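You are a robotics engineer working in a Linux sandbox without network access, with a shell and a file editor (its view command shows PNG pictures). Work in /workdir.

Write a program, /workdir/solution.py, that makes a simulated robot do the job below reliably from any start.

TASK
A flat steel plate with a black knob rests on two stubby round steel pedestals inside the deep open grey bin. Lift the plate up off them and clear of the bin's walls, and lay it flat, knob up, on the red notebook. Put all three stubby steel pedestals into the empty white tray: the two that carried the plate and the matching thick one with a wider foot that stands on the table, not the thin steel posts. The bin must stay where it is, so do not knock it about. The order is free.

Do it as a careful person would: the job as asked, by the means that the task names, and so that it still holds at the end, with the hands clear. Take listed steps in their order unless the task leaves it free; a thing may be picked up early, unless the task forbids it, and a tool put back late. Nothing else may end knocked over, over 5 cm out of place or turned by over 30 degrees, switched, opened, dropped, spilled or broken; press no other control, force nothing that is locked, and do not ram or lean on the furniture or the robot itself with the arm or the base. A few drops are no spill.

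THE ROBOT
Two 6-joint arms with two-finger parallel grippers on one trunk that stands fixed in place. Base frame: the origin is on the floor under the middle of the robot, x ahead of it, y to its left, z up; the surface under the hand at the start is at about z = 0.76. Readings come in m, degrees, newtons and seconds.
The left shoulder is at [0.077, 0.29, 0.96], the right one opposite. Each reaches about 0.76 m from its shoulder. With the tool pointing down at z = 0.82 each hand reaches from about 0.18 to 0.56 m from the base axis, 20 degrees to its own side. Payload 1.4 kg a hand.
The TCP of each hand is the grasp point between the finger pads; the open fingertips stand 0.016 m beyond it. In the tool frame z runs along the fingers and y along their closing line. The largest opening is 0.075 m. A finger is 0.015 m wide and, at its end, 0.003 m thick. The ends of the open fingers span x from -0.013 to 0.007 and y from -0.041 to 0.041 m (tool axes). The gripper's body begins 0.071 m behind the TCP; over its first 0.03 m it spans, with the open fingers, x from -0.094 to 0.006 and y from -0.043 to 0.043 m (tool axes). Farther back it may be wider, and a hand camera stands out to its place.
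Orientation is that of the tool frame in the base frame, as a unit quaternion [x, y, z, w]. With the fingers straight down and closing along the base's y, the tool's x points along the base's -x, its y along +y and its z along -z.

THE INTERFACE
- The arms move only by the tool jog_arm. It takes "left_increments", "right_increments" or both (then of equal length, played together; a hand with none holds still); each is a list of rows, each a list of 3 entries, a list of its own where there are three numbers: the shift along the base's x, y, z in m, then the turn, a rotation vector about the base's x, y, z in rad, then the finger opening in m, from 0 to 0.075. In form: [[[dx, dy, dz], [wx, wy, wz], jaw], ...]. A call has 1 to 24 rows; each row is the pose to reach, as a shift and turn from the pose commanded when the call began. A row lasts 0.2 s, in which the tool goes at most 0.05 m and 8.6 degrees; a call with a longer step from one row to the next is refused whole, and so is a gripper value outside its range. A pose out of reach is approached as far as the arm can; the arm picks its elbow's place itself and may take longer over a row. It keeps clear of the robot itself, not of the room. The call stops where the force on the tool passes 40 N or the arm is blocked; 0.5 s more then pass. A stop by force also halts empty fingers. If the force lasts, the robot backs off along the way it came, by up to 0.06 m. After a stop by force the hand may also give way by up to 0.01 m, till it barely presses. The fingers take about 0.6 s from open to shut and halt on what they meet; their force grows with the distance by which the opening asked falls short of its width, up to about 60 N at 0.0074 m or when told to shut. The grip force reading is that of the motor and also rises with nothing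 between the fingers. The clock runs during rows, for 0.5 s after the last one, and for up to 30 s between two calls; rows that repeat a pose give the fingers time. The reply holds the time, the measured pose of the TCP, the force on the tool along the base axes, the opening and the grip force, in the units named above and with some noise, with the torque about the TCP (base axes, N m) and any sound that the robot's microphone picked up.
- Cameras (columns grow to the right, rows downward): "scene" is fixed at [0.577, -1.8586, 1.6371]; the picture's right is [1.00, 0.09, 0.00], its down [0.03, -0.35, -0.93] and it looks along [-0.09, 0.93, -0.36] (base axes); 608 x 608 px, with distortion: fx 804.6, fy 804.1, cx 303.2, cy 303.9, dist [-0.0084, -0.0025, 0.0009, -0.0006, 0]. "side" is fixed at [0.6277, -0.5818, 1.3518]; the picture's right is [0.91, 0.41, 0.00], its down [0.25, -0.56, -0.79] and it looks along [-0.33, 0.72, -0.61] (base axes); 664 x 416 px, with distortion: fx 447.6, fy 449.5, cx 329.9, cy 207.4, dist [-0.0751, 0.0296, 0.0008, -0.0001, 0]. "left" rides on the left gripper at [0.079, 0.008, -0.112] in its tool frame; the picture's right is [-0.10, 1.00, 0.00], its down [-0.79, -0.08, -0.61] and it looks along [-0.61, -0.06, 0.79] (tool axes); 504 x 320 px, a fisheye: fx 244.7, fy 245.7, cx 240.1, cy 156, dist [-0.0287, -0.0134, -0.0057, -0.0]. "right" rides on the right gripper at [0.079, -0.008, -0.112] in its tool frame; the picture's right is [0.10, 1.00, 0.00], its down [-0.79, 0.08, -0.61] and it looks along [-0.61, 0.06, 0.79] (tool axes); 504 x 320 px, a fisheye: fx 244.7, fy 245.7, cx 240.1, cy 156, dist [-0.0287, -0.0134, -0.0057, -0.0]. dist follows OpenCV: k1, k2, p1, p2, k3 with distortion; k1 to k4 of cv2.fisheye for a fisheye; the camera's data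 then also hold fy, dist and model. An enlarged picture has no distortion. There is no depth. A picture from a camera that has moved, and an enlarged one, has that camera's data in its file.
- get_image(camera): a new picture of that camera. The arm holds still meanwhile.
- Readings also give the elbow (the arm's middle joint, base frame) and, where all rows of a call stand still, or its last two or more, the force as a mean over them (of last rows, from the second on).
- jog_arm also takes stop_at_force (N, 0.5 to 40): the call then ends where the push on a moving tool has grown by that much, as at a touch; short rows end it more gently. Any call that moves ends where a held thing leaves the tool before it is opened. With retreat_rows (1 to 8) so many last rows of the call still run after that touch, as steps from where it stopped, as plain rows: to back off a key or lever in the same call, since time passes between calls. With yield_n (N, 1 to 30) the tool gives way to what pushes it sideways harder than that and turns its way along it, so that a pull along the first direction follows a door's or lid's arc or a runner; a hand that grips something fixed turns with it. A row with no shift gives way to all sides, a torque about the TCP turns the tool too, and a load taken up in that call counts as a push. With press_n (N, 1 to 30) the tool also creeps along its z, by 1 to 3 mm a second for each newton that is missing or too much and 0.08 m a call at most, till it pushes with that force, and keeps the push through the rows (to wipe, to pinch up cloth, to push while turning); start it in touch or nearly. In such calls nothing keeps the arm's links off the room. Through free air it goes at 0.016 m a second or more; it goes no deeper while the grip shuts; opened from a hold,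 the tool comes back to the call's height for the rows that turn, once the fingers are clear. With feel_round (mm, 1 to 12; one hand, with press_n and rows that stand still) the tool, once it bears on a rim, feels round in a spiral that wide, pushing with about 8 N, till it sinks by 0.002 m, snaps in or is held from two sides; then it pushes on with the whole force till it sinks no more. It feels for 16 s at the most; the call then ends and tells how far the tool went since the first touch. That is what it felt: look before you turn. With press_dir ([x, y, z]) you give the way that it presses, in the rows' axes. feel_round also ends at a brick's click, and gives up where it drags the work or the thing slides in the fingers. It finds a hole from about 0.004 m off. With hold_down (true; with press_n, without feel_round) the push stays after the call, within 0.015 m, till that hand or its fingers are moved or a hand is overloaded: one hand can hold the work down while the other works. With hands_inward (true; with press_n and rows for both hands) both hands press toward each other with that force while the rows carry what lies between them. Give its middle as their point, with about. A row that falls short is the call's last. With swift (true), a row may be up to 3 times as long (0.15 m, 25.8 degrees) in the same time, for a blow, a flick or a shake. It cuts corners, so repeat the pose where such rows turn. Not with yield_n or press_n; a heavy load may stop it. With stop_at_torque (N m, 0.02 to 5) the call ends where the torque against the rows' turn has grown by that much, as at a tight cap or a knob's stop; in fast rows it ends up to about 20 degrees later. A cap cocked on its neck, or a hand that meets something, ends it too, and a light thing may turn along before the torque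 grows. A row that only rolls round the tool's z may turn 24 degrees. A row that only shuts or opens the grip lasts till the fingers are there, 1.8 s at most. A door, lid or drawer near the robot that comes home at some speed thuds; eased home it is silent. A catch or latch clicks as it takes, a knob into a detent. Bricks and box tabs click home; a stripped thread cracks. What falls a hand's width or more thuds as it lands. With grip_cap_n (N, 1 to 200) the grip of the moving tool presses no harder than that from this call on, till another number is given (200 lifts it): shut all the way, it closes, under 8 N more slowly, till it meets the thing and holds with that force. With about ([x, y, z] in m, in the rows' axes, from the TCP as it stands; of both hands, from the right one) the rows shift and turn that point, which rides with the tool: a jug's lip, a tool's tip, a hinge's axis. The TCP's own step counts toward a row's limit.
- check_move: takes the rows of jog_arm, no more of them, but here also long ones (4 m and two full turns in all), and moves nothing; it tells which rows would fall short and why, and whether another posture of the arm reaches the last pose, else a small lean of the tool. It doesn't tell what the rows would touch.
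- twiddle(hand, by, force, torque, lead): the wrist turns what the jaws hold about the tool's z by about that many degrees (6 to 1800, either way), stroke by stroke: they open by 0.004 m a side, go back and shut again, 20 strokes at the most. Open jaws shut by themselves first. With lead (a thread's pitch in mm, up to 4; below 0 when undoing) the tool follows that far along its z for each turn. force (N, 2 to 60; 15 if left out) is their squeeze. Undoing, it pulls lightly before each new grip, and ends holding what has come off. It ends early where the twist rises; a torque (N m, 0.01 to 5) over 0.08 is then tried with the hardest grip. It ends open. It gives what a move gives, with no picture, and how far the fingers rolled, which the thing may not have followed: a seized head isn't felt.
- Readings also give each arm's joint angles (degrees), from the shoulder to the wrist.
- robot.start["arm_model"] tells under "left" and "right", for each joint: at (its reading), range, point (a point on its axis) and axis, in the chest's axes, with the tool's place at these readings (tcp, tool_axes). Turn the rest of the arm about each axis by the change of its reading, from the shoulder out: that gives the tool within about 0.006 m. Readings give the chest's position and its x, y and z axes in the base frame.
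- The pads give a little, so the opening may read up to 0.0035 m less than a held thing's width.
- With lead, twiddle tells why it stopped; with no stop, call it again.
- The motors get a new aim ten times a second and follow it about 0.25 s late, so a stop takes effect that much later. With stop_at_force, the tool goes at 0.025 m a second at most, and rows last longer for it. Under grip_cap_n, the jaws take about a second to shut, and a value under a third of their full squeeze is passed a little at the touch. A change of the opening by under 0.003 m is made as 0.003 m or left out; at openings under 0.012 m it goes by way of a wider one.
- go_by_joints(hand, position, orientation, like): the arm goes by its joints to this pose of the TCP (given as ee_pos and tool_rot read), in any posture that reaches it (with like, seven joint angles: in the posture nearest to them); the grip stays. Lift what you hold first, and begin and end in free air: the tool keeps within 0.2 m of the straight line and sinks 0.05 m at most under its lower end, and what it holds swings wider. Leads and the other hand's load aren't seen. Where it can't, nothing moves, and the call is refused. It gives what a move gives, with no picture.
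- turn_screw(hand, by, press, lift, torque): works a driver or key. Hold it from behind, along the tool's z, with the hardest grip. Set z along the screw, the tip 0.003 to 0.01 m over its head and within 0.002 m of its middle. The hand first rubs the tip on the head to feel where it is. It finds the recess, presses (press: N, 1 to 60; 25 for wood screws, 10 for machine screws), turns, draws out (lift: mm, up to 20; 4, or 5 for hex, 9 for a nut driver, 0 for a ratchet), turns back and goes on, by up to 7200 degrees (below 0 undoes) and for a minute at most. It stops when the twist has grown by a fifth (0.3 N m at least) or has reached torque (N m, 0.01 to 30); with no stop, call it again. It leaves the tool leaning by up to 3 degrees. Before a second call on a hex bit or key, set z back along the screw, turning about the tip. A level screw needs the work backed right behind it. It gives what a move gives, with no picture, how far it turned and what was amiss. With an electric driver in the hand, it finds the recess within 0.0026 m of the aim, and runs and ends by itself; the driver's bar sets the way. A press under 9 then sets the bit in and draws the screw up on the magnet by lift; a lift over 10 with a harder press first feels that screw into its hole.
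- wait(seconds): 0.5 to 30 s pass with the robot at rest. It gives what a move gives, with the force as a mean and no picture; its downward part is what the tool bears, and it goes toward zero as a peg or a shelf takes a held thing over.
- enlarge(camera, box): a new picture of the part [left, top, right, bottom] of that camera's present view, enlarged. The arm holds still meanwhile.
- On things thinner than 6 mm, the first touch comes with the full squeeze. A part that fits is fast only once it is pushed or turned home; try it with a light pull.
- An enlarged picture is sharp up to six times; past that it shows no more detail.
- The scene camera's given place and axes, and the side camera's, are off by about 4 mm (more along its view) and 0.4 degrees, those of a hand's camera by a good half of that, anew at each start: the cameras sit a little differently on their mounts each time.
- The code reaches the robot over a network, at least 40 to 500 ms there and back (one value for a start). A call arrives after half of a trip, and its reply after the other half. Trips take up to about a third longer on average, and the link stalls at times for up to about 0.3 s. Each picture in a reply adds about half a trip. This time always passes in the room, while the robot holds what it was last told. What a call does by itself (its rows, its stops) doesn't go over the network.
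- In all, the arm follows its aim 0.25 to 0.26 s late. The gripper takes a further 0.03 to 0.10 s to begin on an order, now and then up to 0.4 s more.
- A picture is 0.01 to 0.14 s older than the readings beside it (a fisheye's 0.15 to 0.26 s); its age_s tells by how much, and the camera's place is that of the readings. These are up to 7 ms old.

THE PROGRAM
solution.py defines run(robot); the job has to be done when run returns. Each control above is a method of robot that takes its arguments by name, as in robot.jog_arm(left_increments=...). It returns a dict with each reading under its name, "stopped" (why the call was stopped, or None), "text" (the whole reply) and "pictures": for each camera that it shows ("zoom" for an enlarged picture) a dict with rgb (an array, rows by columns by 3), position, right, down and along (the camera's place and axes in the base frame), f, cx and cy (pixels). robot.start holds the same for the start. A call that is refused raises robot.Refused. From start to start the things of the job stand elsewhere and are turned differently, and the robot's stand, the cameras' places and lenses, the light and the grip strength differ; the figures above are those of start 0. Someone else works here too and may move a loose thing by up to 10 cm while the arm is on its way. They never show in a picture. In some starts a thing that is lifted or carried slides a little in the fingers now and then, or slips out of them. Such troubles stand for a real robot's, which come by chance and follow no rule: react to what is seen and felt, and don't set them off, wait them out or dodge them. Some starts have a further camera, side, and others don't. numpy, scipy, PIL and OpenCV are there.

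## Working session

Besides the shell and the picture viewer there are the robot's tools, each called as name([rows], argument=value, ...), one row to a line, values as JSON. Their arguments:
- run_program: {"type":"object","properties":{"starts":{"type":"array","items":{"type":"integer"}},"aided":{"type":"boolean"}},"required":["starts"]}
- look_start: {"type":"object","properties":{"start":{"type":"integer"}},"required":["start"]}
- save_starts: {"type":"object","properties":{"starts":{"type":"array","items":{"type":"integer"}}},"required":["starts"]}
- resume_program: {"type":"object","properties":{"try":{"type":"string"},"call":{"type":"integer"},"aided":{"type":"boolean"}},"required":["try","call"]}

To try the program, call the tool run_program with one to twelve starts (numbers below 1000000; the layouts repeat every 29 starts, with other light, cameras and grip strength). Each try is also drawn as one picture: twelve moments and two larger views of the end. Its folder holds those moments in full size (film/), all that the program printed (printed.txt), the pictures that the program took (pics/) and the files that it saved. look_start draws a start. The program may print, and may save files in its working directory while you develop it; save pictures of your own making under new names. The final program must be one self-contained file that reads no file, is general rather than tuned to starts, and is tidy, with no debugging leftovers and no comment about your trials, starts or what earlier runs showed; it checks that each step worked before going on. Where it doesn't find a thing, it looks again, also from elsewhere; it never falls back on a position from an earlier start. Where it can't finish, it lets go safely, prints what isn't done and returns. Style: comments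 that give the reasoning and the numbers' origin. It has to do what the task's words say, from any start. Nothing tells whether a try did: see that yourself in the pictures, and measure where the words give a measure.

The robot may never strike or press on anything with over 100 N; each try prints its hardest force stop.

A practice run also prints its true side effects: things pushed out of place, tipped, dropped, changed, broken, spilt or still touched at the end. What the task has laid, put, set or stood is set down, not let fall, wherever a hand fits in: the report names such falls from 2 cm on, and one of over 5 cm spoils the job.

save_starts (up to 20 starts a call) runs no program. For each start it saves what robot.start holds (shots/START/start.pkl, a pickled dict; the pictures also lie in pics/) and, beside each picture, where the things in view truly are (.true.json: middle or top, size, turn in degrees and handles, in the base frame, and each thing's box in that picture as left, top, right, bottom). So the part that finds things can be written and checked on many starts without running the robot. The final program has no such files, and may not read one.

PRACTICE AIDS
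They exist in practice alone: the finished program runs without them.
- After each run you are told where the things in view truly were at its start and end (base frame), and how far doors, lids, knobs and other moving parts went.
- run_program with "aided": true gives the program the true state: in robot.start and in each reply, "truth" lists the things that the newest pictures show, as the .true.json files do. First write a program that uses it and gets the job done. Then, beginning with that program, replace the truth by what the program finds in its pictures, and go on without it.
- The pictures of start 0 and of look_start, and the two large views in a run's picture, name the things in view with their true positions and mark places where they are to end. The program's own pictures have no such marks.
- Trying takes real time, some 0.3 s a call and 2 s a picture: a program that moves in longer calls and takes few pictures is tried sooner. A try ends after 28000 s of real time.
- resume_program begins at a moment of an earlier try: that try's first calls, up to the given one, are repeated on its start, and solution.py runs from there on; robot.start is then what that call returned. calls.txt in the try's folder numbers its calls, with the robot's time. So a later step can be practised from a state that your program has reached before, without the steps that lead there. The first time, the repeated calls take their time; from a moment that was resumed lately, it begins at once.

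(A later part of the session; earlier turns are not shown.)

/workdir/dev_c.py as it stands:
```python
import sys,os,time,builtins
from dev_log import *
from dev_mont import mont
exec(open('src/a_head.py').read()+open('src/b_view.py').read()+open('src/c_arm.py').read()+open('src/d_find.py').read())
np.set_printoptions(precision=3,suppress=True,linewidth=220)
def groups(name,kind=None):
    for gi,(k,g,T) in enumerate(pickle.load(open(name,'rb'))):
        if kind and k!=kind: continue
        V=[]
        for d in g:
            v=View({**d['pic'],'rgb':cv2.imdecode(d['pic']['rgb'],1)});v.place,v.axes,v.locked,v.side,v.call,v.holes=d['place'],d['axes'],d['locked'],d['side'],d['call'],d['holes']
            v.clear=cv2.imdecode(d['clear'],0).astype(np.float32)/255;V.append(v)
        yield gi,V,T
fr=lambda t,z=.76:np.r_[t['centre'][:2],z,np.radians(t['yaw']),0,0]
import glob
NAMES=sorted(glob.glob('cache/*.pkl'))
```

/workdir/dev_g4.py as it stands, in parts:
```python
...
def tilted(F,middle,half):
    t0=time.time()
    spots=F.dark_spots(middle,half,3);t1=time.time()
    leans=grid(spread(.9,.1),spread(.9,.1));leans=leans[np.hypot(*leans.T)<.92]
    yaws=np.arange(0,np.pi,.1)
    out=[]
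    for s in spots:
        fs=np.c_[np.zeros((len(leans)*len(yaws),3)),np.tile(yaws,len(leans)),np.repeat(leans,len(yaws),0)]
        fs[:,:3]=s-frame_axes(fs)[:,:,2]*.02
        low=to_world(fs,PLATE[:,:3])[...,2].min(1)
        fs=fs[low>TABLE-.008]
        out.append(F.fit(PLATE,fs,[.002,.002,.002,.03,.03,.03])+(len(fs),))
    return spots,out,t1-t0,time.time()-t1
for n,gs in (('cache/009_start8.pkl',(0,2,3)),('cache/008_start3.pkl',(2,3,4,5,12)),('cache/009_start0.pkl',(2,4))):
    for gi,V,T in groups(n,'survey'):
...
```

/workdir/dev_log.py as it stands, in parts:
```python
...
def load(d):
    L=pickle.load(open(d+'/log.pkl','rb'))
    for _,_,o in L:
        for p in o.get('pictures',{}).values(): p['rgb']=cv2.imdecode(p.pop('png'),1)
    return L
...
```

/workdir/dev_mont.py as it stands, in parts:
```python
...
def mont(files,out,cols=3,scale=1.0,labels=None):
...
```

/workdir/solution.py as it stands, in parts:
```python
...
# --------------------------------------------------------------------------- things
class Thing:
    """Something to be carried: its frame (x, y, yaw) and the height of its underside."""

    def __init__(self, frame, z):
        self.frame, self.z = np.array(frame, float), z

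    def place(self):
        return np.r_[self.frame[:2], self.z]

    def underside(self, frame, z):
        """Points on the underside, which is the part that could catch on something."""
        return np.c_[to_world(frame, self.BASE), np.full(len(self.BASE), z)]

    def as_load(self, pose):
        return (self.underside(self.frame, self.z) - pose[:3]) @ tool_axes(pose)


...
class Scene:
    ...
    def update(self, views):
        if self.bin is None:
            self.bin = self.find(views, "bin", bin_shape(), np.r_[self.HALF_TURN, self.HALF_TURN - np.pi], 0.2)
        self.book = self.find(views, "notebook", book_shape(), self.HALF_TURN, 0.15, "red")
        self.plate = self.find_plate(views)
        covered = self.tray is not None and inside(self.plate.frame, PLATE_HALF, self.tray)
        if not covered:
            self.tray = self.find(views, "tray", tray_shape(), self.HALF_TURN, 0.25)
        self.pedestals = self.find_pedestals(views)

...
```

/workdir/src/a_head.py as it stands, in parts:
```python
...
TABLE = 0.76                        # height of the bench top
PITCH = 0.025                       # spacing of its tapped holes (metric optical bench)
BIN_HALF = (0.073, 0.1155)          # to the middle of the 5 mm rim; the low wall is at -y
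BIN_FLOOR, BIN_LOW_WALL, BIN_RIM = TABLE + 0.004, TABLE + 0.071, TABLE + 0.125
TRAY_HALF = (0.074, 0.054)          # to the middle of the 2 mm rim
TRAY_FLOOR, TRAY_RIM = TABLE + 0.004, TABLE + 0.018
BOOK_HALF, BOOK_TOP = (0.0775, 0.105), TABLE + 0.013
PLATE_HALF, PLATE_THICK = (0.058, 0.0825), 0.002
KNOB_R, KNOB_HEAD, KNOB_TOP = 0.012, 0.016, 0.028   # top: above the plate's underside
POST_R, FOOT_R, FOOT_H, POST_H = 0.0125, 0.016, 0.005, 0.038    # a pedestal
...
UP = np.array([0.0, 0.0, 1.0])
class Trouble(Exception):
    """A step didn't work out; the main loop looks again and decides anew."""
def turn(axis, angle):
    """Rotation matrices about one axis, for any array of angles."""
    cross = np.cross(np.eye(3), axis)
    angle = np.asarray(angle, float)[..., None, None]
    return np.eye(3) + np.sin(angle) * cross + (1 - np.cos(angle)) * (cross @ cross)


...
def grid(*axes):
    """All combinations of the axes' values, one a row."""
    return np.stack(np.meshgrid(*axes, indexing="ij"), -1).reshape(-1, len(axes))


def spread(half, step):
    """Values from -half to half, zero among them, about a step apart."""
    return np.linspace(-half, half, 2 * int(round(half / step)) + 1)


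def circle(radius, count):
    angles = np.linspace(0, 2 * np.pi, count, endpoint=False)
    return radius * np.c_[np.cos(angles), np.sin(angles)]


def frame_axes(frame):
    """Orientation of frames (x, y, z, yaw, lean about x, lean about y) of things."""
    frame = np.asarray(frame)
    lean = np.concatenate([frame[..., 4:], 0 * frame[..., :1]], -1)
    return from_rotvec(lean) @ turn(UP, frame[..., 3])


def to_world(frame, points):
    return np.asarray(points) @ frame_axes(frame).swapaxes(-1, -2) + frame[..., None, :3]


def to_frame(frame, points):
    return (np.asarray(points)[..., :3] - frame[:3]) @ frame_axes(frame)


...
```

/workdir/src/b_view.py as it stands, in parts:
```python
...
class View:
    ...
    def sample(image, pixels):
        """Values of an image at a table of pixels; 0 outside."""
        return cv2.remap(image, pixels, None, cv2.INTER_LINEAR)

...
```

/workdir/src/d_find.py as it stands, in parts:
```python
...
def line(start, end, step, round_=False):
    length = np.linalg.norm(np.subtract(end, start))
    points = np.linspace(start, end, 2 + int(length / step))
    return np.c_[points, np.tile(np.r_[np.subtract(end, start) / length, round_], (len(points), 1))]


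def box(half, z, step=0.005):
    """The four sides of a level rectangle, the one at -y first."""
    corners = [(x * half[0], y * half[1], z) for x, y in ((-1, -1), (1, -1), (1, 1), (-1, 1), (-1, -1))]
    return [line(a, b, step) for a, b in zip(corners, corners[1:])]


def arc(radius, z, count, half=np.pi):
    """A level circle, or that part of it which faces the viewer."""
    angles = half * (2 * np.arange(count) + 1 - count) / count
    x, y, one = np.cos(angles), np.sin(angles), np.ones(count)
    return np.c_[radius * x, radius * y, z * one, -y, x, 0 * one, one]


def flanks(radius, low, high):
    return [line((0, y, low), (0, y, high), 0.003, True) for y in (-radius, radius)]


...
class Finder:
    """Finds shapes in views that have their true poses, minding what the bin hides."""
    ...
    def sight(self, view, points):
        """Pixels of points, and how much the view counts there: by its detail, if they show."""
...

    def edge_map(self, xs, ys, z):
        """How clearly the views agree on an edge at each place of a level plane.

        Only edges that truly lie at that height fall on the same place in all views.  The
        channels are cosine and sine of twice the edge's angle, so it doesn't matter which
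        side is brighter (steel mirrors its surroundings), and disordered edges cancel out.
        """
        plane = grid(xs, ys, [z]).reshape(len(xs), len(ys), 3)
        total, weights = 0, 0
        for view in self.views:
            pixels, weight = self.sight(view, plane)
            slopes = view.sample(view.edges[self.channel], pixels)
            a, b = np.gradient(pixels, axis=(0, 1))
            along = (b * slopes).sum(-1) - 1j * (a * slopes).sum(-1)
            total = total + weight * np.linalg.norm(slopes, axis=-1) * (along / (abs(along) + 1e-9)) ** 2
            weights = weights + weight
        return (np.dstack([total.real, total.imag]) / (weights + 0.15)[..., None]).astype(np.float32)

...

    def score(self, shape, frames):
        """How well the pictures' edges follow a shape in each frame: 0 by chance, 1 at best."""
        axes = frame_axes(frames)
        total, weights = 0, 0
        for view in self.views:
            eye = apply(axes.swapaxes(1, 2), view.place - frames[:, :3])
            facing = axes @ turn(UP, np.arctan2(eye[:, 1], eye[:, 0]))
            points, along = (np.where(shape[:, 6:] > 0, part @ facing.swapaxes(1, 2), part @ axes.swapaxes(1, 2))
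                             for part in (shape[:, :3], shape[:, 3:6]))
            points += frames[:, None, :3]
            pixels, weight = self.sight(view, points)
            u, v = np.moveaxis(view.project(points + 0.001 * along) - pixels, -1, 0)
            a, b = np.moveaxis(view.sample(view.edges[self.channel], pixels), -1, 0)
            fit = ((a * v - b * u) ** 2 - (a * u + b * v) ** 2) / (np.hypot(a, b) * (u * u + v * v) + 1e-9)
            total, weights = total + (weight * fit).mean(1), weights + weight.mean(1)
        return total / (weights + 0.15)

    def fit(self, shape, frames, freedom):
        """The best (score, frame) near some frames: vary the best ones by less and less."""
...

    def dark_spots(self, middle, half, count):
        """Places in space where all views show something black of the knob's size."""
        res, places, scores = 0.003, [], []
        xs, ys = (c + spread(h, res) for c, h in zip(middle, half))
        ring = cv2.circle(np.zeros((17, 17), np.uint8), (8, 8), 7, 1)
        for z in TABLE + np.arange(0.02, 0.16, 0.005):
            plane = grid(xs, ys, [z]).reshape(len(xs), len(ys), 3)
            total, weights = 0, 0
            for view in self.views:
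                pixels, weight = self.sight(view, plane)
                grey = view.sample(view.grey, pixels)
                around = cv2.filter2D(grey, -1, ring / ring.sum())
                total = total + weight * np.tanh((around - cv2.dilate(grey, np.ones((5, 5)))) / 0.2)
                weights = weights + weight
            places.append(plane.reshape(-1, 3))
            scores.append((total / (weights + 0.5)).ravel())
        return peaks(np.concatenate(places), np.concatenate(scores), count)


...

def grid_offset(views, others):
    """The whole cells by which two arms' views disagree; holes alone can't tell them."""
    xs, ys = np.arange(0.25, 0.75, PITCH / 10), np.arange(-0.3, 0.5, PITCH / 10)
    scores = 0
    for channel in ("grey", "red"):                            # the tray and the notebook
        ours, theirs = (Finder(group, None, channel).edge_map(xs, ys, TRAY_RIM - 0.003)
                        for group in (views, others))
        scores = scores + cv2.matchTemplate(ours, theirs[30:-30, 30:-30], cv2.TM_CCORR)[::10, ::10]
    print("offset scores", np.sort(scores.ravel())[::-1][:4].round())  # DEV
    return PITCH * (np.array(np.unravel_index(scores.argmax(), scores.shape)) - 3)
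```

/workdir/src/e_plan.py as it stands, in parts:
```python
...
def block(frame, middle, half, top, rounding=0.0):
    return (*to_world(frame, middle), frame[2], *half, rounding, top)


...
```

```bash
cd /workdir; python3 - <<'E'
s=open('src/d_find.py').read()
a=s.index('    def edge_map');b=s.index('    def score')
s=s[:a]+'''    def edge_map(self, xs, ys, z, power=2):
        """How clearly the views agree on an edge at each place of a level plane.

        Only edges that truly lie at that height fall on the same place in all views.  The
        channels are cosine and sine of the edge's angle times `power`, so disordered edges
        cancel out.  At 2 it doesn't matter which side is dark; steel mirrors its surroundings.
        """
        plane = grid(xs, ys, [z]).reshape(len(xs), len(ys), 3)
        total, weights = 0, 0
        for view in self.views:
            pixels, weight = self.sight(view, plane)
            slopes = view.sample(view.edges[self.channel], pixels)
            a, b = np.gradient(pixels, axis=(0, 1))
            along = 1j * (a * slopes).sum(-1) - (b * slopes).sum(-1)       # dark on its left
            total = total + weight * np.linalg.norm(slopes, axis=-1) * (along / (abs(along) + 1e-9)) ** power
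            weights = weights + weight
        return (np.dstack([total.real, total.imag]) / (weights + 0.15)[..., None]).astype(np.float32)

    def scan(self, shape, area, heights, yaws, count=1, power=2):
        """The best few frames, 2 cm apart, of a shape's level edges on a 2 mm raster."""
        res, shape = 0.002, shape[shape[:, 5] == 0]
        size = int(np.hypot(*shape[:, :2].T).max() / res) + 2
        xs, ys = (np.arange(low - res * size, high + res * size, res) for low, high in area)
        frames = grid(xs[size:-size], ys[size:-size], [0], [0], [0], [0])
        best = np.full(len(frames), -np.inf)
        for height in heights:
            layers = [(self.edge_map(xs, ys, height + z, power), shape[shape[:, 2] == z])
                      for z in np.unique(shape[:, 2])]
            for yaw in yaws:
                scores = 0
                for edges, layer in layers:
                    cells = np.round(layer[:, :3] @ turn(UP, yaw)[:2].T / res).astype(int) + size
                    angles = power * (np.arctan2(layer[:, 4], layer[:, 3]) + yaw)
                    stencil = np.zeros((2 * size + 1, 2 * size + 1, 2), np.float32)
                    np.add.at(stencil, tuple(cells.T), np.c_[np.cos(angles), np.sin(angles)])
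                    scores = scores + cv2.matchTemplate(edges, stencil, cv2.TM_CCORR).ravel()
                frames[scores > best, 2:4] = height, yaw
                best = np.maximum(best, scores)
        found = []
        for _ in range(count):
            found.append(frames[best.argmax()])
            best[np.linalg.norm(frames[:, :2] - found[-1][:2], axis=1) < 0.02] = -np.inf
        return np.array(found)

'''+s[b:]
a=s.index('    def dark_spots');b=s.index('def grid_offset')
s=s[:a]+'\n'+s[b:]
open('src/d_find.py','w').write(s)
s=open('dev_g4.py').read()
s=s.replace("spots=F.dark_spots(middle,half,3)","spots=F.scan(arc(.0128,0,40),((.33,.6),(-.4,.4)),TABLE+np.arange(.025,.16,.006),[0],3,1)[:,:3]")
s=s.replace("(2,3,4,5,12)","(2,3,4,5,6,7,8,12)")
open('dev_g4.py','w').write(s)
E
timeout 550 python3 dev_g4.py
```

```text
cache/009_start8.pkl 0 [0.55, -0.205, 0.816] -90.0 0 1.9 3.2
   [ 0.552 -0.202  0.791] 0.29 [[ 0.552 -0.202  0.789]] [180.1  14.4  -5.6] 656
   [ 0.598 -0.114  0.809] 0.19 [[ 0.597 -0.112  0.805]] [ 43.8  23.4 -22.6] 2620
   [0.504 0.048 0.917] 0.17 [[0.503 0.049 0.914]] [105.6  12.   32.3] 8352
cache/009_start8.pkl 2 [0.522, -0.208, 0.808] -90.0 34 1.5 5.0
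   [ 0.53  -0.4    0.887] 0.16 [[ 0.528 -0.395  0.883]] [93.7 21.7 21.2] 8352
   [ 0.554 -0.39   0.911] 0.23 [[ 0.553 -0.387  0.9  ]] [162.4  37.5  34.9] 8352
   [ 0.518 -0.104  0.875] 0.16 [[ 0.514 -0.103  0.873]] [ 7.4  2.4 39. ] 8352
cache/009_start8.pkl 3 [0.522, -0.208, 0.808] -90.0 34 1.5 4.0
   [ 0.516 -0.206  0.815] 0.46 [[ 0.522 -0.207  0.807]] [ -0.7  -0.7 -36.8] 3550
   [0.596 0.014 0.863] 0.18 [[0.588 0.02  0.857]] [57.1 37.9 19.6] 8352
   [0.578 0.036 0.881] 0.2 [[0.573 0.036 0.874]] [60.8 31.2 21.9] 8352
cache/008_start3.pkl 2 [0.472, -0.154, 0.808] -90.0 34 1.5 4.0
   [ 0.466 -0.152  0.815] 0.5 [[ 0.471 -0.153  0.808]] [ -0.1  -0.5 -35.7] 3550
   [0.59  0.212 0.911] 0.16 [[0.587 0.213 0.91 ]] [104.9 -38.9  26.7] 8352
   [ 0.586 -0.384  0.863] 0.22 [[ 0.584 -0.383  0.858]] [62.4 34.8 34.9] 8352
cache/008_start3.pkl 3 [0.472, -0.154, 0.808] -90.0 34 1.5 3.8
   [ 0.466 -0.15   0.809] 0.41 [[ 0.47  -0.153  0.807]] [180.5  -0.9 -28.9] 2620
   [ 0.592 -0.198  0.875] 0.2 [[ 0.594 -0.196  0.867]] [172.9  19.4 -16.7] 8352
   [ 0.57  -0.368  0.899] 0.14 [[ 0.569 -0.377  0.892]] [122.6 -34.1  -1.3] 8352
cache/008_start3.pkl 4 [0.472, -0.154, 0.808] -90.0 34 1.4 3.8
   [ 0.466 -0.152  0.815] 0.51 [[ 0.471 -0.153  0.807]] [  0.1  -0.4 -35.7] 3550
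   [0.536 0.394 0.917] 0.26 [[0.528 0.402 0.911]] [26.6  9.6 30. ] 8352
   [0.59  0.212 0.911] 0.15 [[0.583 0.217 0.904]] [118.4  10.9  31.7] 8352
cache/008_start3.pkl 5 [0.472, -0.154, 0.808] -90.0 34 1.5 4.2
   [ 0.466 -0.152  0.815] 0.5 [[ 0.471 -0.153  0.808]] [179.3  -0.5 -35. ] 3550
   [ 0.548 -0.354  0.917] 0.18 [[ 0.546 -0.349  0.913]] [78.1 11.1 35.3] 8352
   [ 0.564 -0.168  0.917] 0.3 [[ 0.562 -0.166  0.912]] [41.2 -0.2 43.9] 8352
cache/008_start3.pkl 6 [0.472, -0.154, 0.808] -90.0 34 1.6 4.3
   [ 0.466 -0.152  0.815] 0.5 [[ 0.471 -0.154  0.808]] [  0.2  -0.5 -35.4] 3550
   [0.59  0.212 0.911] 0.16 [[0.59  0.208 0.907]] [104.  -41.   27.1] 8352
   [ 0.506 -0.346  0.899] 0.18 [[ 0.499 -0.34   0.894]] [171.5  18.   42.1] 8352
cache/008_start3.pkl 7 [0.472, -0.154, 0.808] -90.0 34 1.6 4.2
   [ 0.466 -0.152  0.815] 0.5 [[ 0.471 -0.153  0.81 ]] [ -0.1  -0.9 -36.6] 3550
   [ 0.564 -0.368  0.899] 0.13 [[ 0.57  -0.372  0.894]] [171.6 -23.4 -45.1] 8352
   [ 0.598 -0.198  0.917] 0.18 [[ 0.599 -0.2    0.911]] [ 85.5 -16.2 -16. ] 8352
cache/008_start3.pkl 8 [0.472, -0.154, 0.808] -90.0 34 1.6 4.2
   [ 0.464 -0.146  0.803] 0.27 [[ 0.471 -0.149  0.798]] [  3.7   1.1 -29.5] 1714
   [0.59  0.212 0.911] 0.15 [[0.583 0.217 0.903]] [117.1  12.7  31.5] 8352
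   [ 0.488 -0.304  0.917] 0.16 [[ 0.492 -0.307  0.914]] [ 75.2 -21.3 -37.7] 8352
cache/008_start3.pkl 12 [0.5, -0.164, 0.807] -81.0 21 1.6 3.3
   [ 0.5   -0.172  0.797] 0.35 [[ 0.502 -0.166  0.792]] [  5.9 -12.2 -10.4] 1072
   [ 0.572 -0.376  0.893] 0.16 [[ 0.564 -0.376  0.893]] [17.6 -0.  46.1] 8352
   [ 0.546 -0.25   0.821] 0.19 [[ 0.545 -0.251  0.815]] [44.  -5.  16.4] 4656
cache/009_start0.pkl 2 [0.511, 0.052, 0.792] 180.0 0 1.7 4.0
   [0.586 0.274 0.911] 0.21 [[0.587 0.271 0.91 ]] [  7.4 -45.7  12.4] 8352
   [0.512 0.052 0.791] 0.52 [[0.512 0.052 0.791]] [89.6  0.5 -0.2] 656
   [ 0.572 -0.386  0.899] 0.18 [[ 0.572 -0.389  0.895]] [149.  -29.8 -34.7] 8352
cache/009_start0.pkl 4 [0.455, 0.236, 0.787] 84.0 0 1.6 3.7
   [0.456 0.236 0.785] 0.53 [[0.455 0.236 0.787]] [174.2  -0.8   0.6] 334
   [0.598 0.28  0.905] 0.2 [[0.599 0.279 0.898]] [  6.3 -33.8  27.5] 8352
   [0.574 0.276 0.917] 0.17 [[0.574 0.271 0.914]] [  2.6 -48.    3.1] 8352
```

```bash
cd /workdir; cat > dev_g4.py <<'E'
exec(open('dev_c.py').read())
cat=np.concatenate
PLATE=cat([*box(PLATE_HALF,.002,.007),arc(.0115,.0275,24),*flanks(.0115,.006,.026)])
def tilted(F,middle):
    area=np.add.outer(middle[:2],(-.12,.12))
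    turns=grid([0],[0],[0],np.arange(0,np.pi,.1),spread(.9,.1),spread(.9,.1))
    turns=turns[np.hypot(*turns[:,4:].T)<.92]
    turns[:,:3]=-.022*frame_axes(turns)[:,:,2]
    lowest=to_world(turns,PLATE[:,:3])[...,2].min(1)
    pool=[]
    for z in TABLE+np.arange(.025,.12,.006):
        for s in F.scan(arc(.0128,0,40),area,[z],[0],2,1):
            fs=s+turns[abs(z+lowest-TABLE-.02)<.025]
            pool.append(fs[np.argsort(-F.score(PLATE[::3],fs))[:10]])
    s,f=F.fit(PLATE,cat(pool),[.003,.003,.003,.04,.04,.04])
    return F.fit(PLATE,f[None],[.0015,.0015,.0015,.02,.02,.02])
for n,gs in (('cache/009_start8.pkl',(0,2,3)),('cache/008_start3.pkl',(2,3,4,5,6,7,8,12)),('cache/009_start0.pkl',(2,4))):
    for gi,V,T in groups(n,'survey'):
        if gi not in gs: continue
        V=[v for v in V if v.locked];B=fr(T['parts bin']);F=Finder(V,B)
        t0=time.time();sc,f=tilted(F,np.array(T['bath lid']['centre'])+(.0,.02,0))
        print(n,gi,T['bath lid']['centre'],T['bath lid']['yaw'],T['bath lid']['tilt'],f'{time.time()-t0:.1f}',round(float(sc),2),to_world(f,[[0,0,.014]]),np.degrees(f[3:]).round(1),flush=True)
        if gi==4: sc,f=tilted(F,B if '009' in n else fr(T['drying tray'])+(0,.1,0,0,0,0));print('   false',sc,f)
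E
timeout 550 python3 dev_g4.py
```

```text
cache/009_start8.pkl 0 [0.55, -0.205, 0.816] -90.0 0 10.2 0.57 [[ 0.55  -0.205  0.816]] [ 0.1 -0.1  0.4]
cache/009_start8.pkl 2 [0.522, -0.208, 0.808] -90.0 34 7.4 0.41 [[ 0.523 -0.207  0.807]] [  0.2   0.5 -36.3]
cache/009_start8.pkl 3 [0.522, -0.208, 0.808] -90.0 34 7.3 0.46 [[ 0.522 -0.207  0.807]] [ -0.2  -0.1 -36.2]
cache/008_start3.pkl 2 [0.472, -0.154, 0.808] -90.0 34 7.1 0.5 [[ 0.471 -0.153  0.808]] [ -0.   -0.6 -35.5]
cache/008_start3.pkl 3 [0.472, -0.154, 0.808] -90.0 34 6.4 0.5 [[ 0.471 -0.153  0.808]] [ -0.5  -0.5 -35.5]
cache/008_start3.pkl 4 [0.472, -0.154, 0.808] -90.0 34 6.5 0.51 [[ 0.471 -0.153  0.808]] [ -0.1  -0.5 -35.5]
   false 0.1892105595865091 [0.618 0.065 0.805 3.096 0.177 0.745]
cache/008_start3.pkl 5 [0.472, -0.154, 0.808] -90.0 34 6.6 0.5 [[ 0.471 -0.153  0.808]] [179.3  -0.3 -35.3]
cache/008_start3.pkl 6 [0.472, -0.154, 0.808] -90.0 34 6.6 0.5 [[ 0.471 -0.154  0.808]] [  0.1  -0.2 -35.5]
cache/008_start3.pkl 7 [0.472, -0.154, 0.808] -90.0 34 6.5 0.5 [[ 0.471 -0.153  0.809]] [179.8  -0.7 -36.2]
cache/008_start3.pkl 8 [0.472, -0.154, 0.808] -90.0 34 6.6 0.48 [[ 0.471 -0.153  0.808]] [179.9  -0.4 -35.3]
cache/008_start3.pkl 12 [0.5, -0.164, 0.807] -81.0 21 6.7 0.57 [[ 0.5   -0.163  0.806]] [  9.1 -21.   -3.5]
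cache/009_start0.pkl 2 [0.511, 0.052, 0.792] 180.0 0 6.8 0.52 [[0.512 0.052 0.791]] [89.5  0.6  0.1]
cache/009_start0.pkl 4 [0.455, 0.236, 0.787] 84.0 0 7.1 0.53 [[0.455 0.236 0.787]] [174.4  -0.5   1. ]
   false 0.36835532403915766 [ 0.601 -0.155  0.846  0.121 -0.005  0.869]
```

```bash
cd /workdir; cat > dev_g5.py <<'E'
exec(open('dev_c.py').read())
ims=[]
for n in NAMES:
    cnt={}
    for gi,V,T in groups(n,'survey'):
        if gi>2: break
        for v in V:
            for c in np.round((v.holes-.0125)/.025).astype(int): cnt[tuple(c)]=cnt.get(tuple(c),0)+1
    im=np.full((520,260,3),255,np.uint8);P=lambda p:(int((p[0]-.25)*400),int((.65-p[1])*400))
    for c,k in cnt.items(): cv2.circle(im,P(np.array(c)*.025+.0125),2+min(k,4)//2,(0,0,0),-1)
    for key,h,col in (('parts bin',BIN_HALF,(255,0,0)),('drying tray',TRAY_HALF,(0,160,0)),('notebook',BOOK_HALF,(0,0,255))):
        pts=to_world(fr(T[key]),np.concatenate(box(h,0))[:,:3]);cv2.polylines(im,[np.array([P(p) for p in pts])],True,col)
    ims.append(im)
mont(ims,'v/a.png',4,1,[n[6:] for n in NAMES])
E
python3 dev_g5.py
```

```text
(no output)
```

View /workdir/v/a.png

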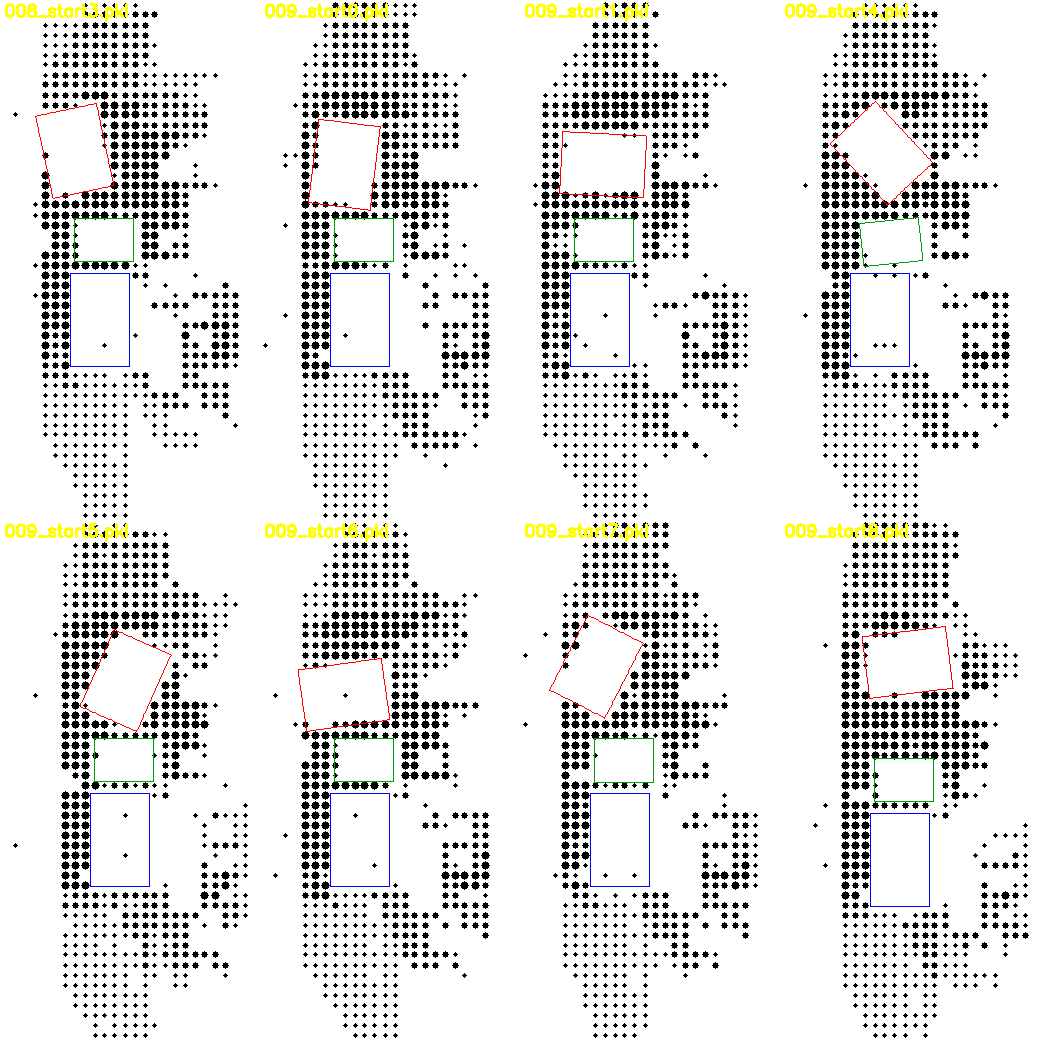

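```bash
cd /workdir; grep -h -A12 '"parts bin"' shots/0/pics/*scene.true.json | tr -d '\n ' | cut -c1-400; echo; python3 - <<'E'
import pickle,numpy as np
s=pickle.load(open('/workdir/shots/0/start.pkl','rb'))
print(np.array(s['arm_model']['right']['range']))
E
cat dev_p3.py dev_lay.py | head -70
cat > src/d_things.py <<'E'


# --------------------------------------------------------------------------- things
def bin_shape():
    """The rim's three high sides, the ledge inside the back one, and the low wall's top."""
    x, y = BIN_HALF
    rim, low = BIN_RIM - TABLE - 0.002, BIN_LOW_WALL - TABLE - 0.001
    return np.concatenate([*box((x + 0.001, y + 0.0015), rim)[1:], box((x, y - 0.0055), rim)[2],
                           box((x, y - 0.004), low)[0]])


class Thing:
    """Something to be carried.  Its frame stands on the middle of its underside."""

    def __init__(self, frame):
        self.frame = np.array(frame, float)

    def axis(self):
        return frame_axes(self.frame)[:, 2]

    def up(self):
        """The direction in the thing that is to point up when it is set down."""
        return self.axis()

    def lean(self):
        return np.arccos(np.clip(self.up()[2], -1, 1))

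    def grip(self):
        return self.frame[:3] + self.GRIP_HEIGHT * self.axis()

    def hull(self):
        """The points that could catch on something, from the grip point, once it is level."""
        return (self.BASE - self.GRIP_HEIGHT * UP) @ turn(UP, self.frame[3]).T


class Plate(Thing):
    NAME, WIDTHS = "plate", (2 * KNOB_R - 0.006, 2 * KNOB_R + 0.004)
    GRIP_HEIGHT = KNOB_TOP - 0.006      # on the knob's head, the finger ends 1 cm off the plate
    BASE = grid(spread(PLATE_HALF[0], 0.01), spread(PLATE_HALF[1], 0.01), [0])
    KNOB = np.concatenate([arc(KNOB_R, KNOB_TOP, 24), *flanks(KNOB_R, 0.006, KNOB_TOP - 0.002)])
    SHAPE = np.concatenate([*box(PLATE_HALF, PLATE_THICK, 0.007), KNOB])

    def blocks(self):
        return [block(self.frame, (0, 0), PLATE_HALF, self.frame[2] + PLATE_THICK - 0.005),
                block(self.frame, (0, 0), (0, 0), self.frame[2] + KNOB_TOP, KNOB_R)]


class Pedestal(Thing):
    NAME, WIDTHS = "pedestal", (2 * POST_R - 0.006, 2 * FOOT_R + 0.003)
    GRIP_HEIGHT = POST_H - 0.010        # well above its centre of mass, so it hangs upright
    BASE = arc(FOOT_R, 0, 24)[:, :3]
    # The top with the screw in its middle, the shaft, and the foot; the edges are chamfered.
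    SHAPE = np.concatenate([arc(POST_R - 0.0008, POST_H, 28), arc(0.0028, POST_H, 8),
                            *flanks(POST_R - 0.0005, FOOT_H + 0.003, POST_H - 0.002),
                            arc(FOOT_R - 0.0005, 0.001, 16, 1.5)])

    def blocks(self):
        return [block(self.frame, (0, 0), (0, 0), self.frame[2] + POST_H, (POST_R + FOOT_R) / 2)]


class FallenPedestal(Pedestal):
    """It rests on the rims of its foot and its top, and is carried as it lies."""

    LEAN = np.pi / 2 + (FOOT_R - POST_R) / (POST_H - FOOT_H)
    # Seen from above, with the foot at the origin and the top along x.
    PLAN = np.concatenate([line((FOOT_H, y, 0), (POST_H, y, 0), 0.002) for y in (-POST_R, POST_R)]
                          + [line((x, -r, 0), (x, r, 0), 0.002) for x, r in ((0, FOOT_R), (POST_H, POST_R))])

    def up(self):
        return UP

    def grip(self):
        # Clear of the foot, and 5 mm above the axis to keep the finger ends off the floor.
        return self.frame[:3] + 0.023 * self.axis() + 0.005 * UP

    def hull(self):
        return to_world(self.frame, np.r_[self.BASE, arc(POST_R, POST_H, 24)[:, :3]]) - self.grip()

    def blocks(self):
        x, y, _ = self.axis()
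        plan = np.r_[self.frame[:3], np.arctan2(y, x)]
        return [block(plan, (POST_H / 2, 0), (POST_H / 2 - 0.01, 0.004), self.frame[2] + FOOT_R, 0.01)]


def inside(frame, half, points):
    return (abs(to_frame(frame, points)[..., :2]) < half).all(-1)


class Scene:
    """Where everything is, as last seen.

    The least scores lie between what the things and what their best look-alikes reach.
    """

    AREA = ((0.26, 0.7), (-0.5, 0.45))                         # the bench within the arms' reach
    HALF_TURN = np.radians(np.arange(0, 180, 3))

    def __init__(self):
        self.bin = self.tray = self.book = self.plate = None
        self.pedestals = []
        self.bare = set()                   # the cells of the bench whose holes have been seen

    def things(self):
        return [thing for thing in (self.plate, *self.pedestals) if thing]

    def in_bin(self, point):
        return inside(self.bin, BIN_HALF, point)

    def in_tray(self, thing):
        """Within the rim, and no higher than the floor of the tray would bear it."""
        grip = thing.grip()
        return inside(self.tray, np.subtract(TRAY_HALF, 0.01), grip) and grip[2] < TRAY_FLOOR + POST_H

    def far_edge(self):
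        """Beyond this x the bench holds other people's gear.

        A hand or the plate sticks out 0.1 m from the grip point, and no more is needed.
        """
        return max(self.bin[0], self.tray[0], self.book[0]) + 0.12

    def find(self, finder, name, shape, yaws, least, known):
        """The frame of something that stands flat on the bench."""
        freedom = [0.0015, 0.0015, 0, 0.02, 0, 0]
        score, frame = (0, None) if known is None else finder.fit(shape, known[None], freedom)
        if score < 1.5 * least:
            score, frame = finder.fit(shape, finder.scan(shape, self.AREA, [TABLE], yaws, 3), freedom)
        print("  ", name, round(float(score), 2), frame.round(4)[:4])  # DEV
        if score < least:
            raise Trouble(f"the {name} isn't in sight")
        return frame

    def update(self, views):
        self.bare |= {tuple(cell) for view in views for cell in np.round(view.holes / PITCH).astype(int)}
        self.bin = self.find(Finder(views), "bin", bin_shape(), np.r_[self.HALF_TURN, self.HALF_TURN - np.pi], 0.25, self.bin)
        self.book = self.find(Finder(views, self.bin, "red"), "notebook", BOOK_SHAPE, self.HALF_TURN, 0.2, self.book)
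        finder = Finder(views, self.bin)
        self.plate = self.find_plate(finder)
        if self.tray is None or not inside(self.plate.frame, PLATE_HALF, self.tray):
            self.tray = self.find(finder, "tray", TRAY_SHAPE, self.HALF_TURN, 0.28, self.tray)
        self.pedestals = self.find_pedestals(finder)

    def find_plate(self, finder):
        """Level on its pedestals or on something low, or else leaning near where it last was."""
        def level(area, z):
            return finder.scan(Plate.SHAPE, area, [z], self.HALF_TURN)

        def leaning():
            # Round each dark spot of the knob's size, try the turns that leave the plate's
            # lowest corner between the bench and the pedestals' tops.
            area = np.add.outer((self.plate.frame if self.plate else self.bin)[:2], (-0.12, 0.12))
            turns = grid([0], [0], [0], np.arange(0, np.pi, 0.1), spread(1, 0.1), spread(1, 0.1))
            turns = turns[np.hypot(*turns[:, 4:].T) < 1.02]
            turns[:, :3] = -Plate.GRIP_HEIGHT * frame_axes(turns)[:, :, 2]
            lowest = to_world(turns, Plate.SHAPE[:, :3])[..., 2].min(1)
            for z in np.arange(0.025, 0.12, 0.006):
                for spot in finder.scan(arc(KNOB_R + 0.001, 0, 40), area, [TABLE + z], [0], 2, power=1):
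                    frames = spot + turns[abs(z + lowest - POST_H / 2) < POST_H / 2 + 0.006]
                    yield from frames[np.argsort(-finder.score(Plate.SHAPE[::3], frames))[:10]]

        for guesses in (level(np.add.outer(self.bin[:2], (-0.04, 0.04)), BIN_FLOOR + POST_H),
                        level(self.AREA, BOOK_TOP), level(self.AREA, TABLE), leaning()):
            _, frame = finder.fit(Plate.SHAPE, np.array(list(guesses)), [0.003] * 3 + [0.04] * 3)
            score, frame = finder.fit(Plate.SHAPE, frame[None], [0.001] * 3 + [0.015] * 3)
            # The bin, the tray and the notebook have straight edges too, but no knob.
            knob = finder.score(Plate.KNOB, frame[None])[0]
            print("   plate", round(float(score), 2), round(float(knob), 2), frame.round(4))  # DEV
            if score > 0.33 and knob > 0.25:
                frame[4:] *= np.hypot(*frame[4:]) > 0.05       # less than 3 degrees is noise
                return Plate(frame)
        raise Trouble("the plate isn't in sight")

    def find_pedestals(self, finder):
        """The three best matches, standing or else fallen, that aren't something else."""
        area = ((self.AREA[0][0], self.far_edge() - 0.02), self.AREA[1])

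        def fallen():
            for x, y, z, yaw, *_ in finder.scan(FallenPedestal.PLAN, area, [TABLE + FOOT_R], np.arange(0, 6.2, 0.15), 10):
                yield x, y, z + 0.002, 0, -FallenPedestal.LEAN * np.sin(yaw), FallenPedestal.LEAN * np.cos(yaw)

        found = []
        for kind, guesses, freedom in (
                (Pedestal, finder.scan(Pedestal.SHAPE, area, [TABLE + 0.002], [0], 10), [0.0015] * 3 + [0] * 3),
                (FallenPedestal, fallen(), [0.002] * 3 + [0, 0.1, 0.1])):
            if len(found) >= (1 if self.in_bin(self.plate.frame) else 3):
                break
            fits = [finder.fit(kind.SHAPE, np.array([guess]), freedom) for guess in guesses]
            for score, frame in sorted(fits, key=lambda fit: -fit[0]):
                thing = kind(frame)
                # The knob has much the same size as a pedestal.
                if inside(self.plate.frame, PLATE_HALF, thing.grip()):
                    continue
                print("  ", kind.__name__, round(float(score), 2), frame.round(4))  # DEV
                if score > 0.24 and all(np.linalg.norm(thing.grip() - other.grip()) > 0.022 for other in found):
                    found.append(thing)
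        return found[:3]
E
python3 - <<'E'
s=open('/workdir/src/d_things.py').read()
s=s.replace('''class Thing:
    """Something''','''BIN_SHAPE = bin_shape()
TRAY_SHAPE = np.concatenate(box(TRAY_HALF, TRAY_RIM - TABLE - 0.003, 0.004))
BOOK_SHAPE = np.concatenate(box(BOOK_HALF, BOOK_TOP - TABLE - 0.003))


class Thing:
    """Something''').replace('"bin", bin_shape(),','"bin", BIN_SHAPE,')
open('/workdir/src/d_things.py','w').write(s)
s=open('/workdir/src/a_head.py').read()
s=s.replace("BOOK_HALF, BOOK_TOP = (0.0775, 0.105), TABLE + 0.013","BOOK_HALF, BOOK_TOP = (0.0733, 0.1045), TABLE + 0.013       # its red part, without the spiral")
s=s.replace("KNOB_R, KNOB_HEAD, KNOB_TOP = 0.012, 0.016, 0.028   # top: above the plate's underside","KNOB_R, KNOB_TOP = 0.0115, 0.028    # top: above the plate's underside")
open('/workdir/src/a_head.py','w').write(s)
E
sed -i "s#open('src/d_find.py').read())#open('src/d_find.py').read()+open('src/d_things.py').read())#" dev_c.py
cat > dev_g6.py <<'E'
exec(open('dev_c.py').read())
for n in (sys.argv[1:] or NAMES):
    S=Scene();print('=====',n)
    for gi,V,T in groups(n,'survey'):
        if gi>6 : continue
        V=[v for v in V if v.locked];t0=time.time();log=[]
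        print=lambda *a:log.append(a)
        try: S.update(V)
        except Trouble as e: log.append(('T',str(e)))
        print=builtins.print
        err=lambda f,t:(1e3*(f[:2]-t['centre'][:2])).round().astype(int)
        sc={a[1]:a[2] for a in log if len(a)>2 and a[1] in('bin','notebook','tray')}
        print(gi,f'{time.time()-t0:.0f}s',sc,err(S.bin,T['parts bin']),err(S.tray,T['drying tray']),err(S.book,T['notebook']),'plate',[(a[1],a[2]) for a in log if a[0]=='   plate'],
          (1e3*(to_world(S.plate.frame,[[0,0,.014]])[0]-T['bath lid']['centre'])).round() if 'bath lid' in T else '',
          'ped',[a[2] for a in log if len(a)>2 and 'Pedestal' in a[1]][:4],[min((1e3*(p.frame[:3]+(0,0,.019)-q['centre']) for q in T['peds']),key=np.linalg.norm).round().astype(int).tolist() for p in S.pedestals],[a for a in log if a[0]=='T'],flush=True)
E
timeout 570 python3 dev_g6.py
```

```text
{"time_s":0.0,"things":[{"name":"bathlid","centre":[0.5,-0.155,0.816],"size":[0.165,0.116,0.028],"yaw":-90.0,"tilt":0,"foot_top_z":[0.802,0.83],"box":[310,365,361,392]},{"name":"notebook","centre":[0.461,0.238,0.766],"size":[0.155,0.21,0.013],"yaw":173.0,"tilt":0,"foot_top_z":[0.76,0.773],"box":[294,314,361,345]},{"name":"dryingtray","top":[0.51,0.05,0.761],"size":[0.138,0.098],"yaw":0.0},{"name":

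[[-148.  173.]
 [ -88.  118.]
 [   0.    0.]
 [   2.  175.]
 [ -88.   88.]
 [   2.  178.]
 [-118.  118.]]
import pickle,time,sys
from dev_log import source
from dev_lay import truth
exec(source('abcdef'))
np.set_printoptions(precision=3,suppress=True,linewidth=200)
def scene_of(s):
    T=truth(s);sc=Scene()
    f=lambda t:np.r_[t.get('centre',t.get('top'))[:2],np.radians(t['yaw'])]
    sc.bin=f(T['parts bin']);sc.tray=f(T.get('drying tray') or T['traytop']);sc.book=f(T['notebook'])
    sc.plate=Plate(sc.bin+[0,-.005,0],.802)
    sc.pedestals=[Pedestal([*p[:2],0],.76) for p in T['peds'] if p[2]<.78]
    return sc
import builtins
for s in map(int,sys.argv[1:]):
    st=pickle.load(open(f'shots/{s}/start.pkl','rb'))
    class Rb: start=st
    J=Job(Rb);sc=J.scene=scene_of(s);t=time.time()
    J.bench={(i,j) for i in range(int(round((sc.bin[0]-.1375)/PITCH+.1)),30) for j in range(-16,20) if not any(inside(f,np.add(h,.004),np.array([i,j])*PITCH) for f,h in((sc.bin,BIN_HALF),(sc.tray,TRAY_HALF),(sc.book,BOOK_HALF)))}
    out=[];log=[]
    print=lambda *a:log.append(a)
    for k in range(8):
        if not J.undone(): break
        try: pick,place,arm,th=J.choose()
        except Trouble as e: out.append('FAIL '+str(log[-1]));break
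        r=min(x for l in log for x in l[2]);log=[]
        out.append('%s%s t%d h%d>%d %.2f/%.2f'%(arm.side[0],th.NAME[:2],np.degrees(pick[4])+.5,np.degrees(pick[3]),np.degrees(place[3]),*r))
        was=sc.in_bin(th.frame) and th is sc.plate
        th.frame,th.z=np.r_[place[:2],th.frame[2]+place[3]-pick[3]],round(place[2]-th.GRIP_HEIGHT,6)
        for z in (TRAY_RIM,BOOK_TOP):
            if abs(th.z-z)<1e-5: th.z=z
        if was: sc.pedestals+=[Pedestal(sc.bin+[0,y,0],BIN_FLOOR) for y in (-.05,.04)]
    builtins.print(s,' | '.join(out),'%.0fs'%(time.time()-t),flush=True)
import json,glob,pickle,sys,numpy as np
def truth(s):
    T={}
    for f in glob.glob(f'shots/{s}/pics/*.true.json'):
        for t in json.load(open(f))['things']:
            if 'centre' in t:
                if t['name']=='tall pedestal':
                    T.setdefault('peds',[])
                    if t['centre'] not in T['peds']: T['peds'].append(t['centre'])
                else: T.setdefault(t['name'],t)
            elif t['name']=='drying tray': T['traytop']=t
    return T
if __name__=='__main__':
  for s in range(40):
    T=truth(s);st=pickle.load(open(f'shots/{s}/start.pkl','rb'))
    f=lambda n:(T[n]['centre'][:2],T[n]['yaw']) if n in T else None
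    print(s,'bin',f('parts bin'),'tray',f('drying tray') or (T['traytop']['top'][:2],T['traytop']['yaw']),'book',f('notebook'),'peds',[p[:2] for p in T.get('peds',[])],np.round(st['chest position'],3))
===== cache/008_start3.pklTraceback (most recent call last):
  File "/workdir/dev_g6.py", line 15, in <module>
    'ped',[a[2] for a in log if len(a)>2 and 'Pedestal' in a[1]][:4],[min((1e3*(p.frame[:3]+(0,0,.019)-q['centre']) for q in T['peds']),key=np.linalg.norm).round().astype(int).tolist() for p in S.pedestals],[a for a in log if a[0]=='T'],flush=True)
                                             ^^^^^^^^^^^^^^^^^^
TypeError: argument of type 'float' is not iterable
```

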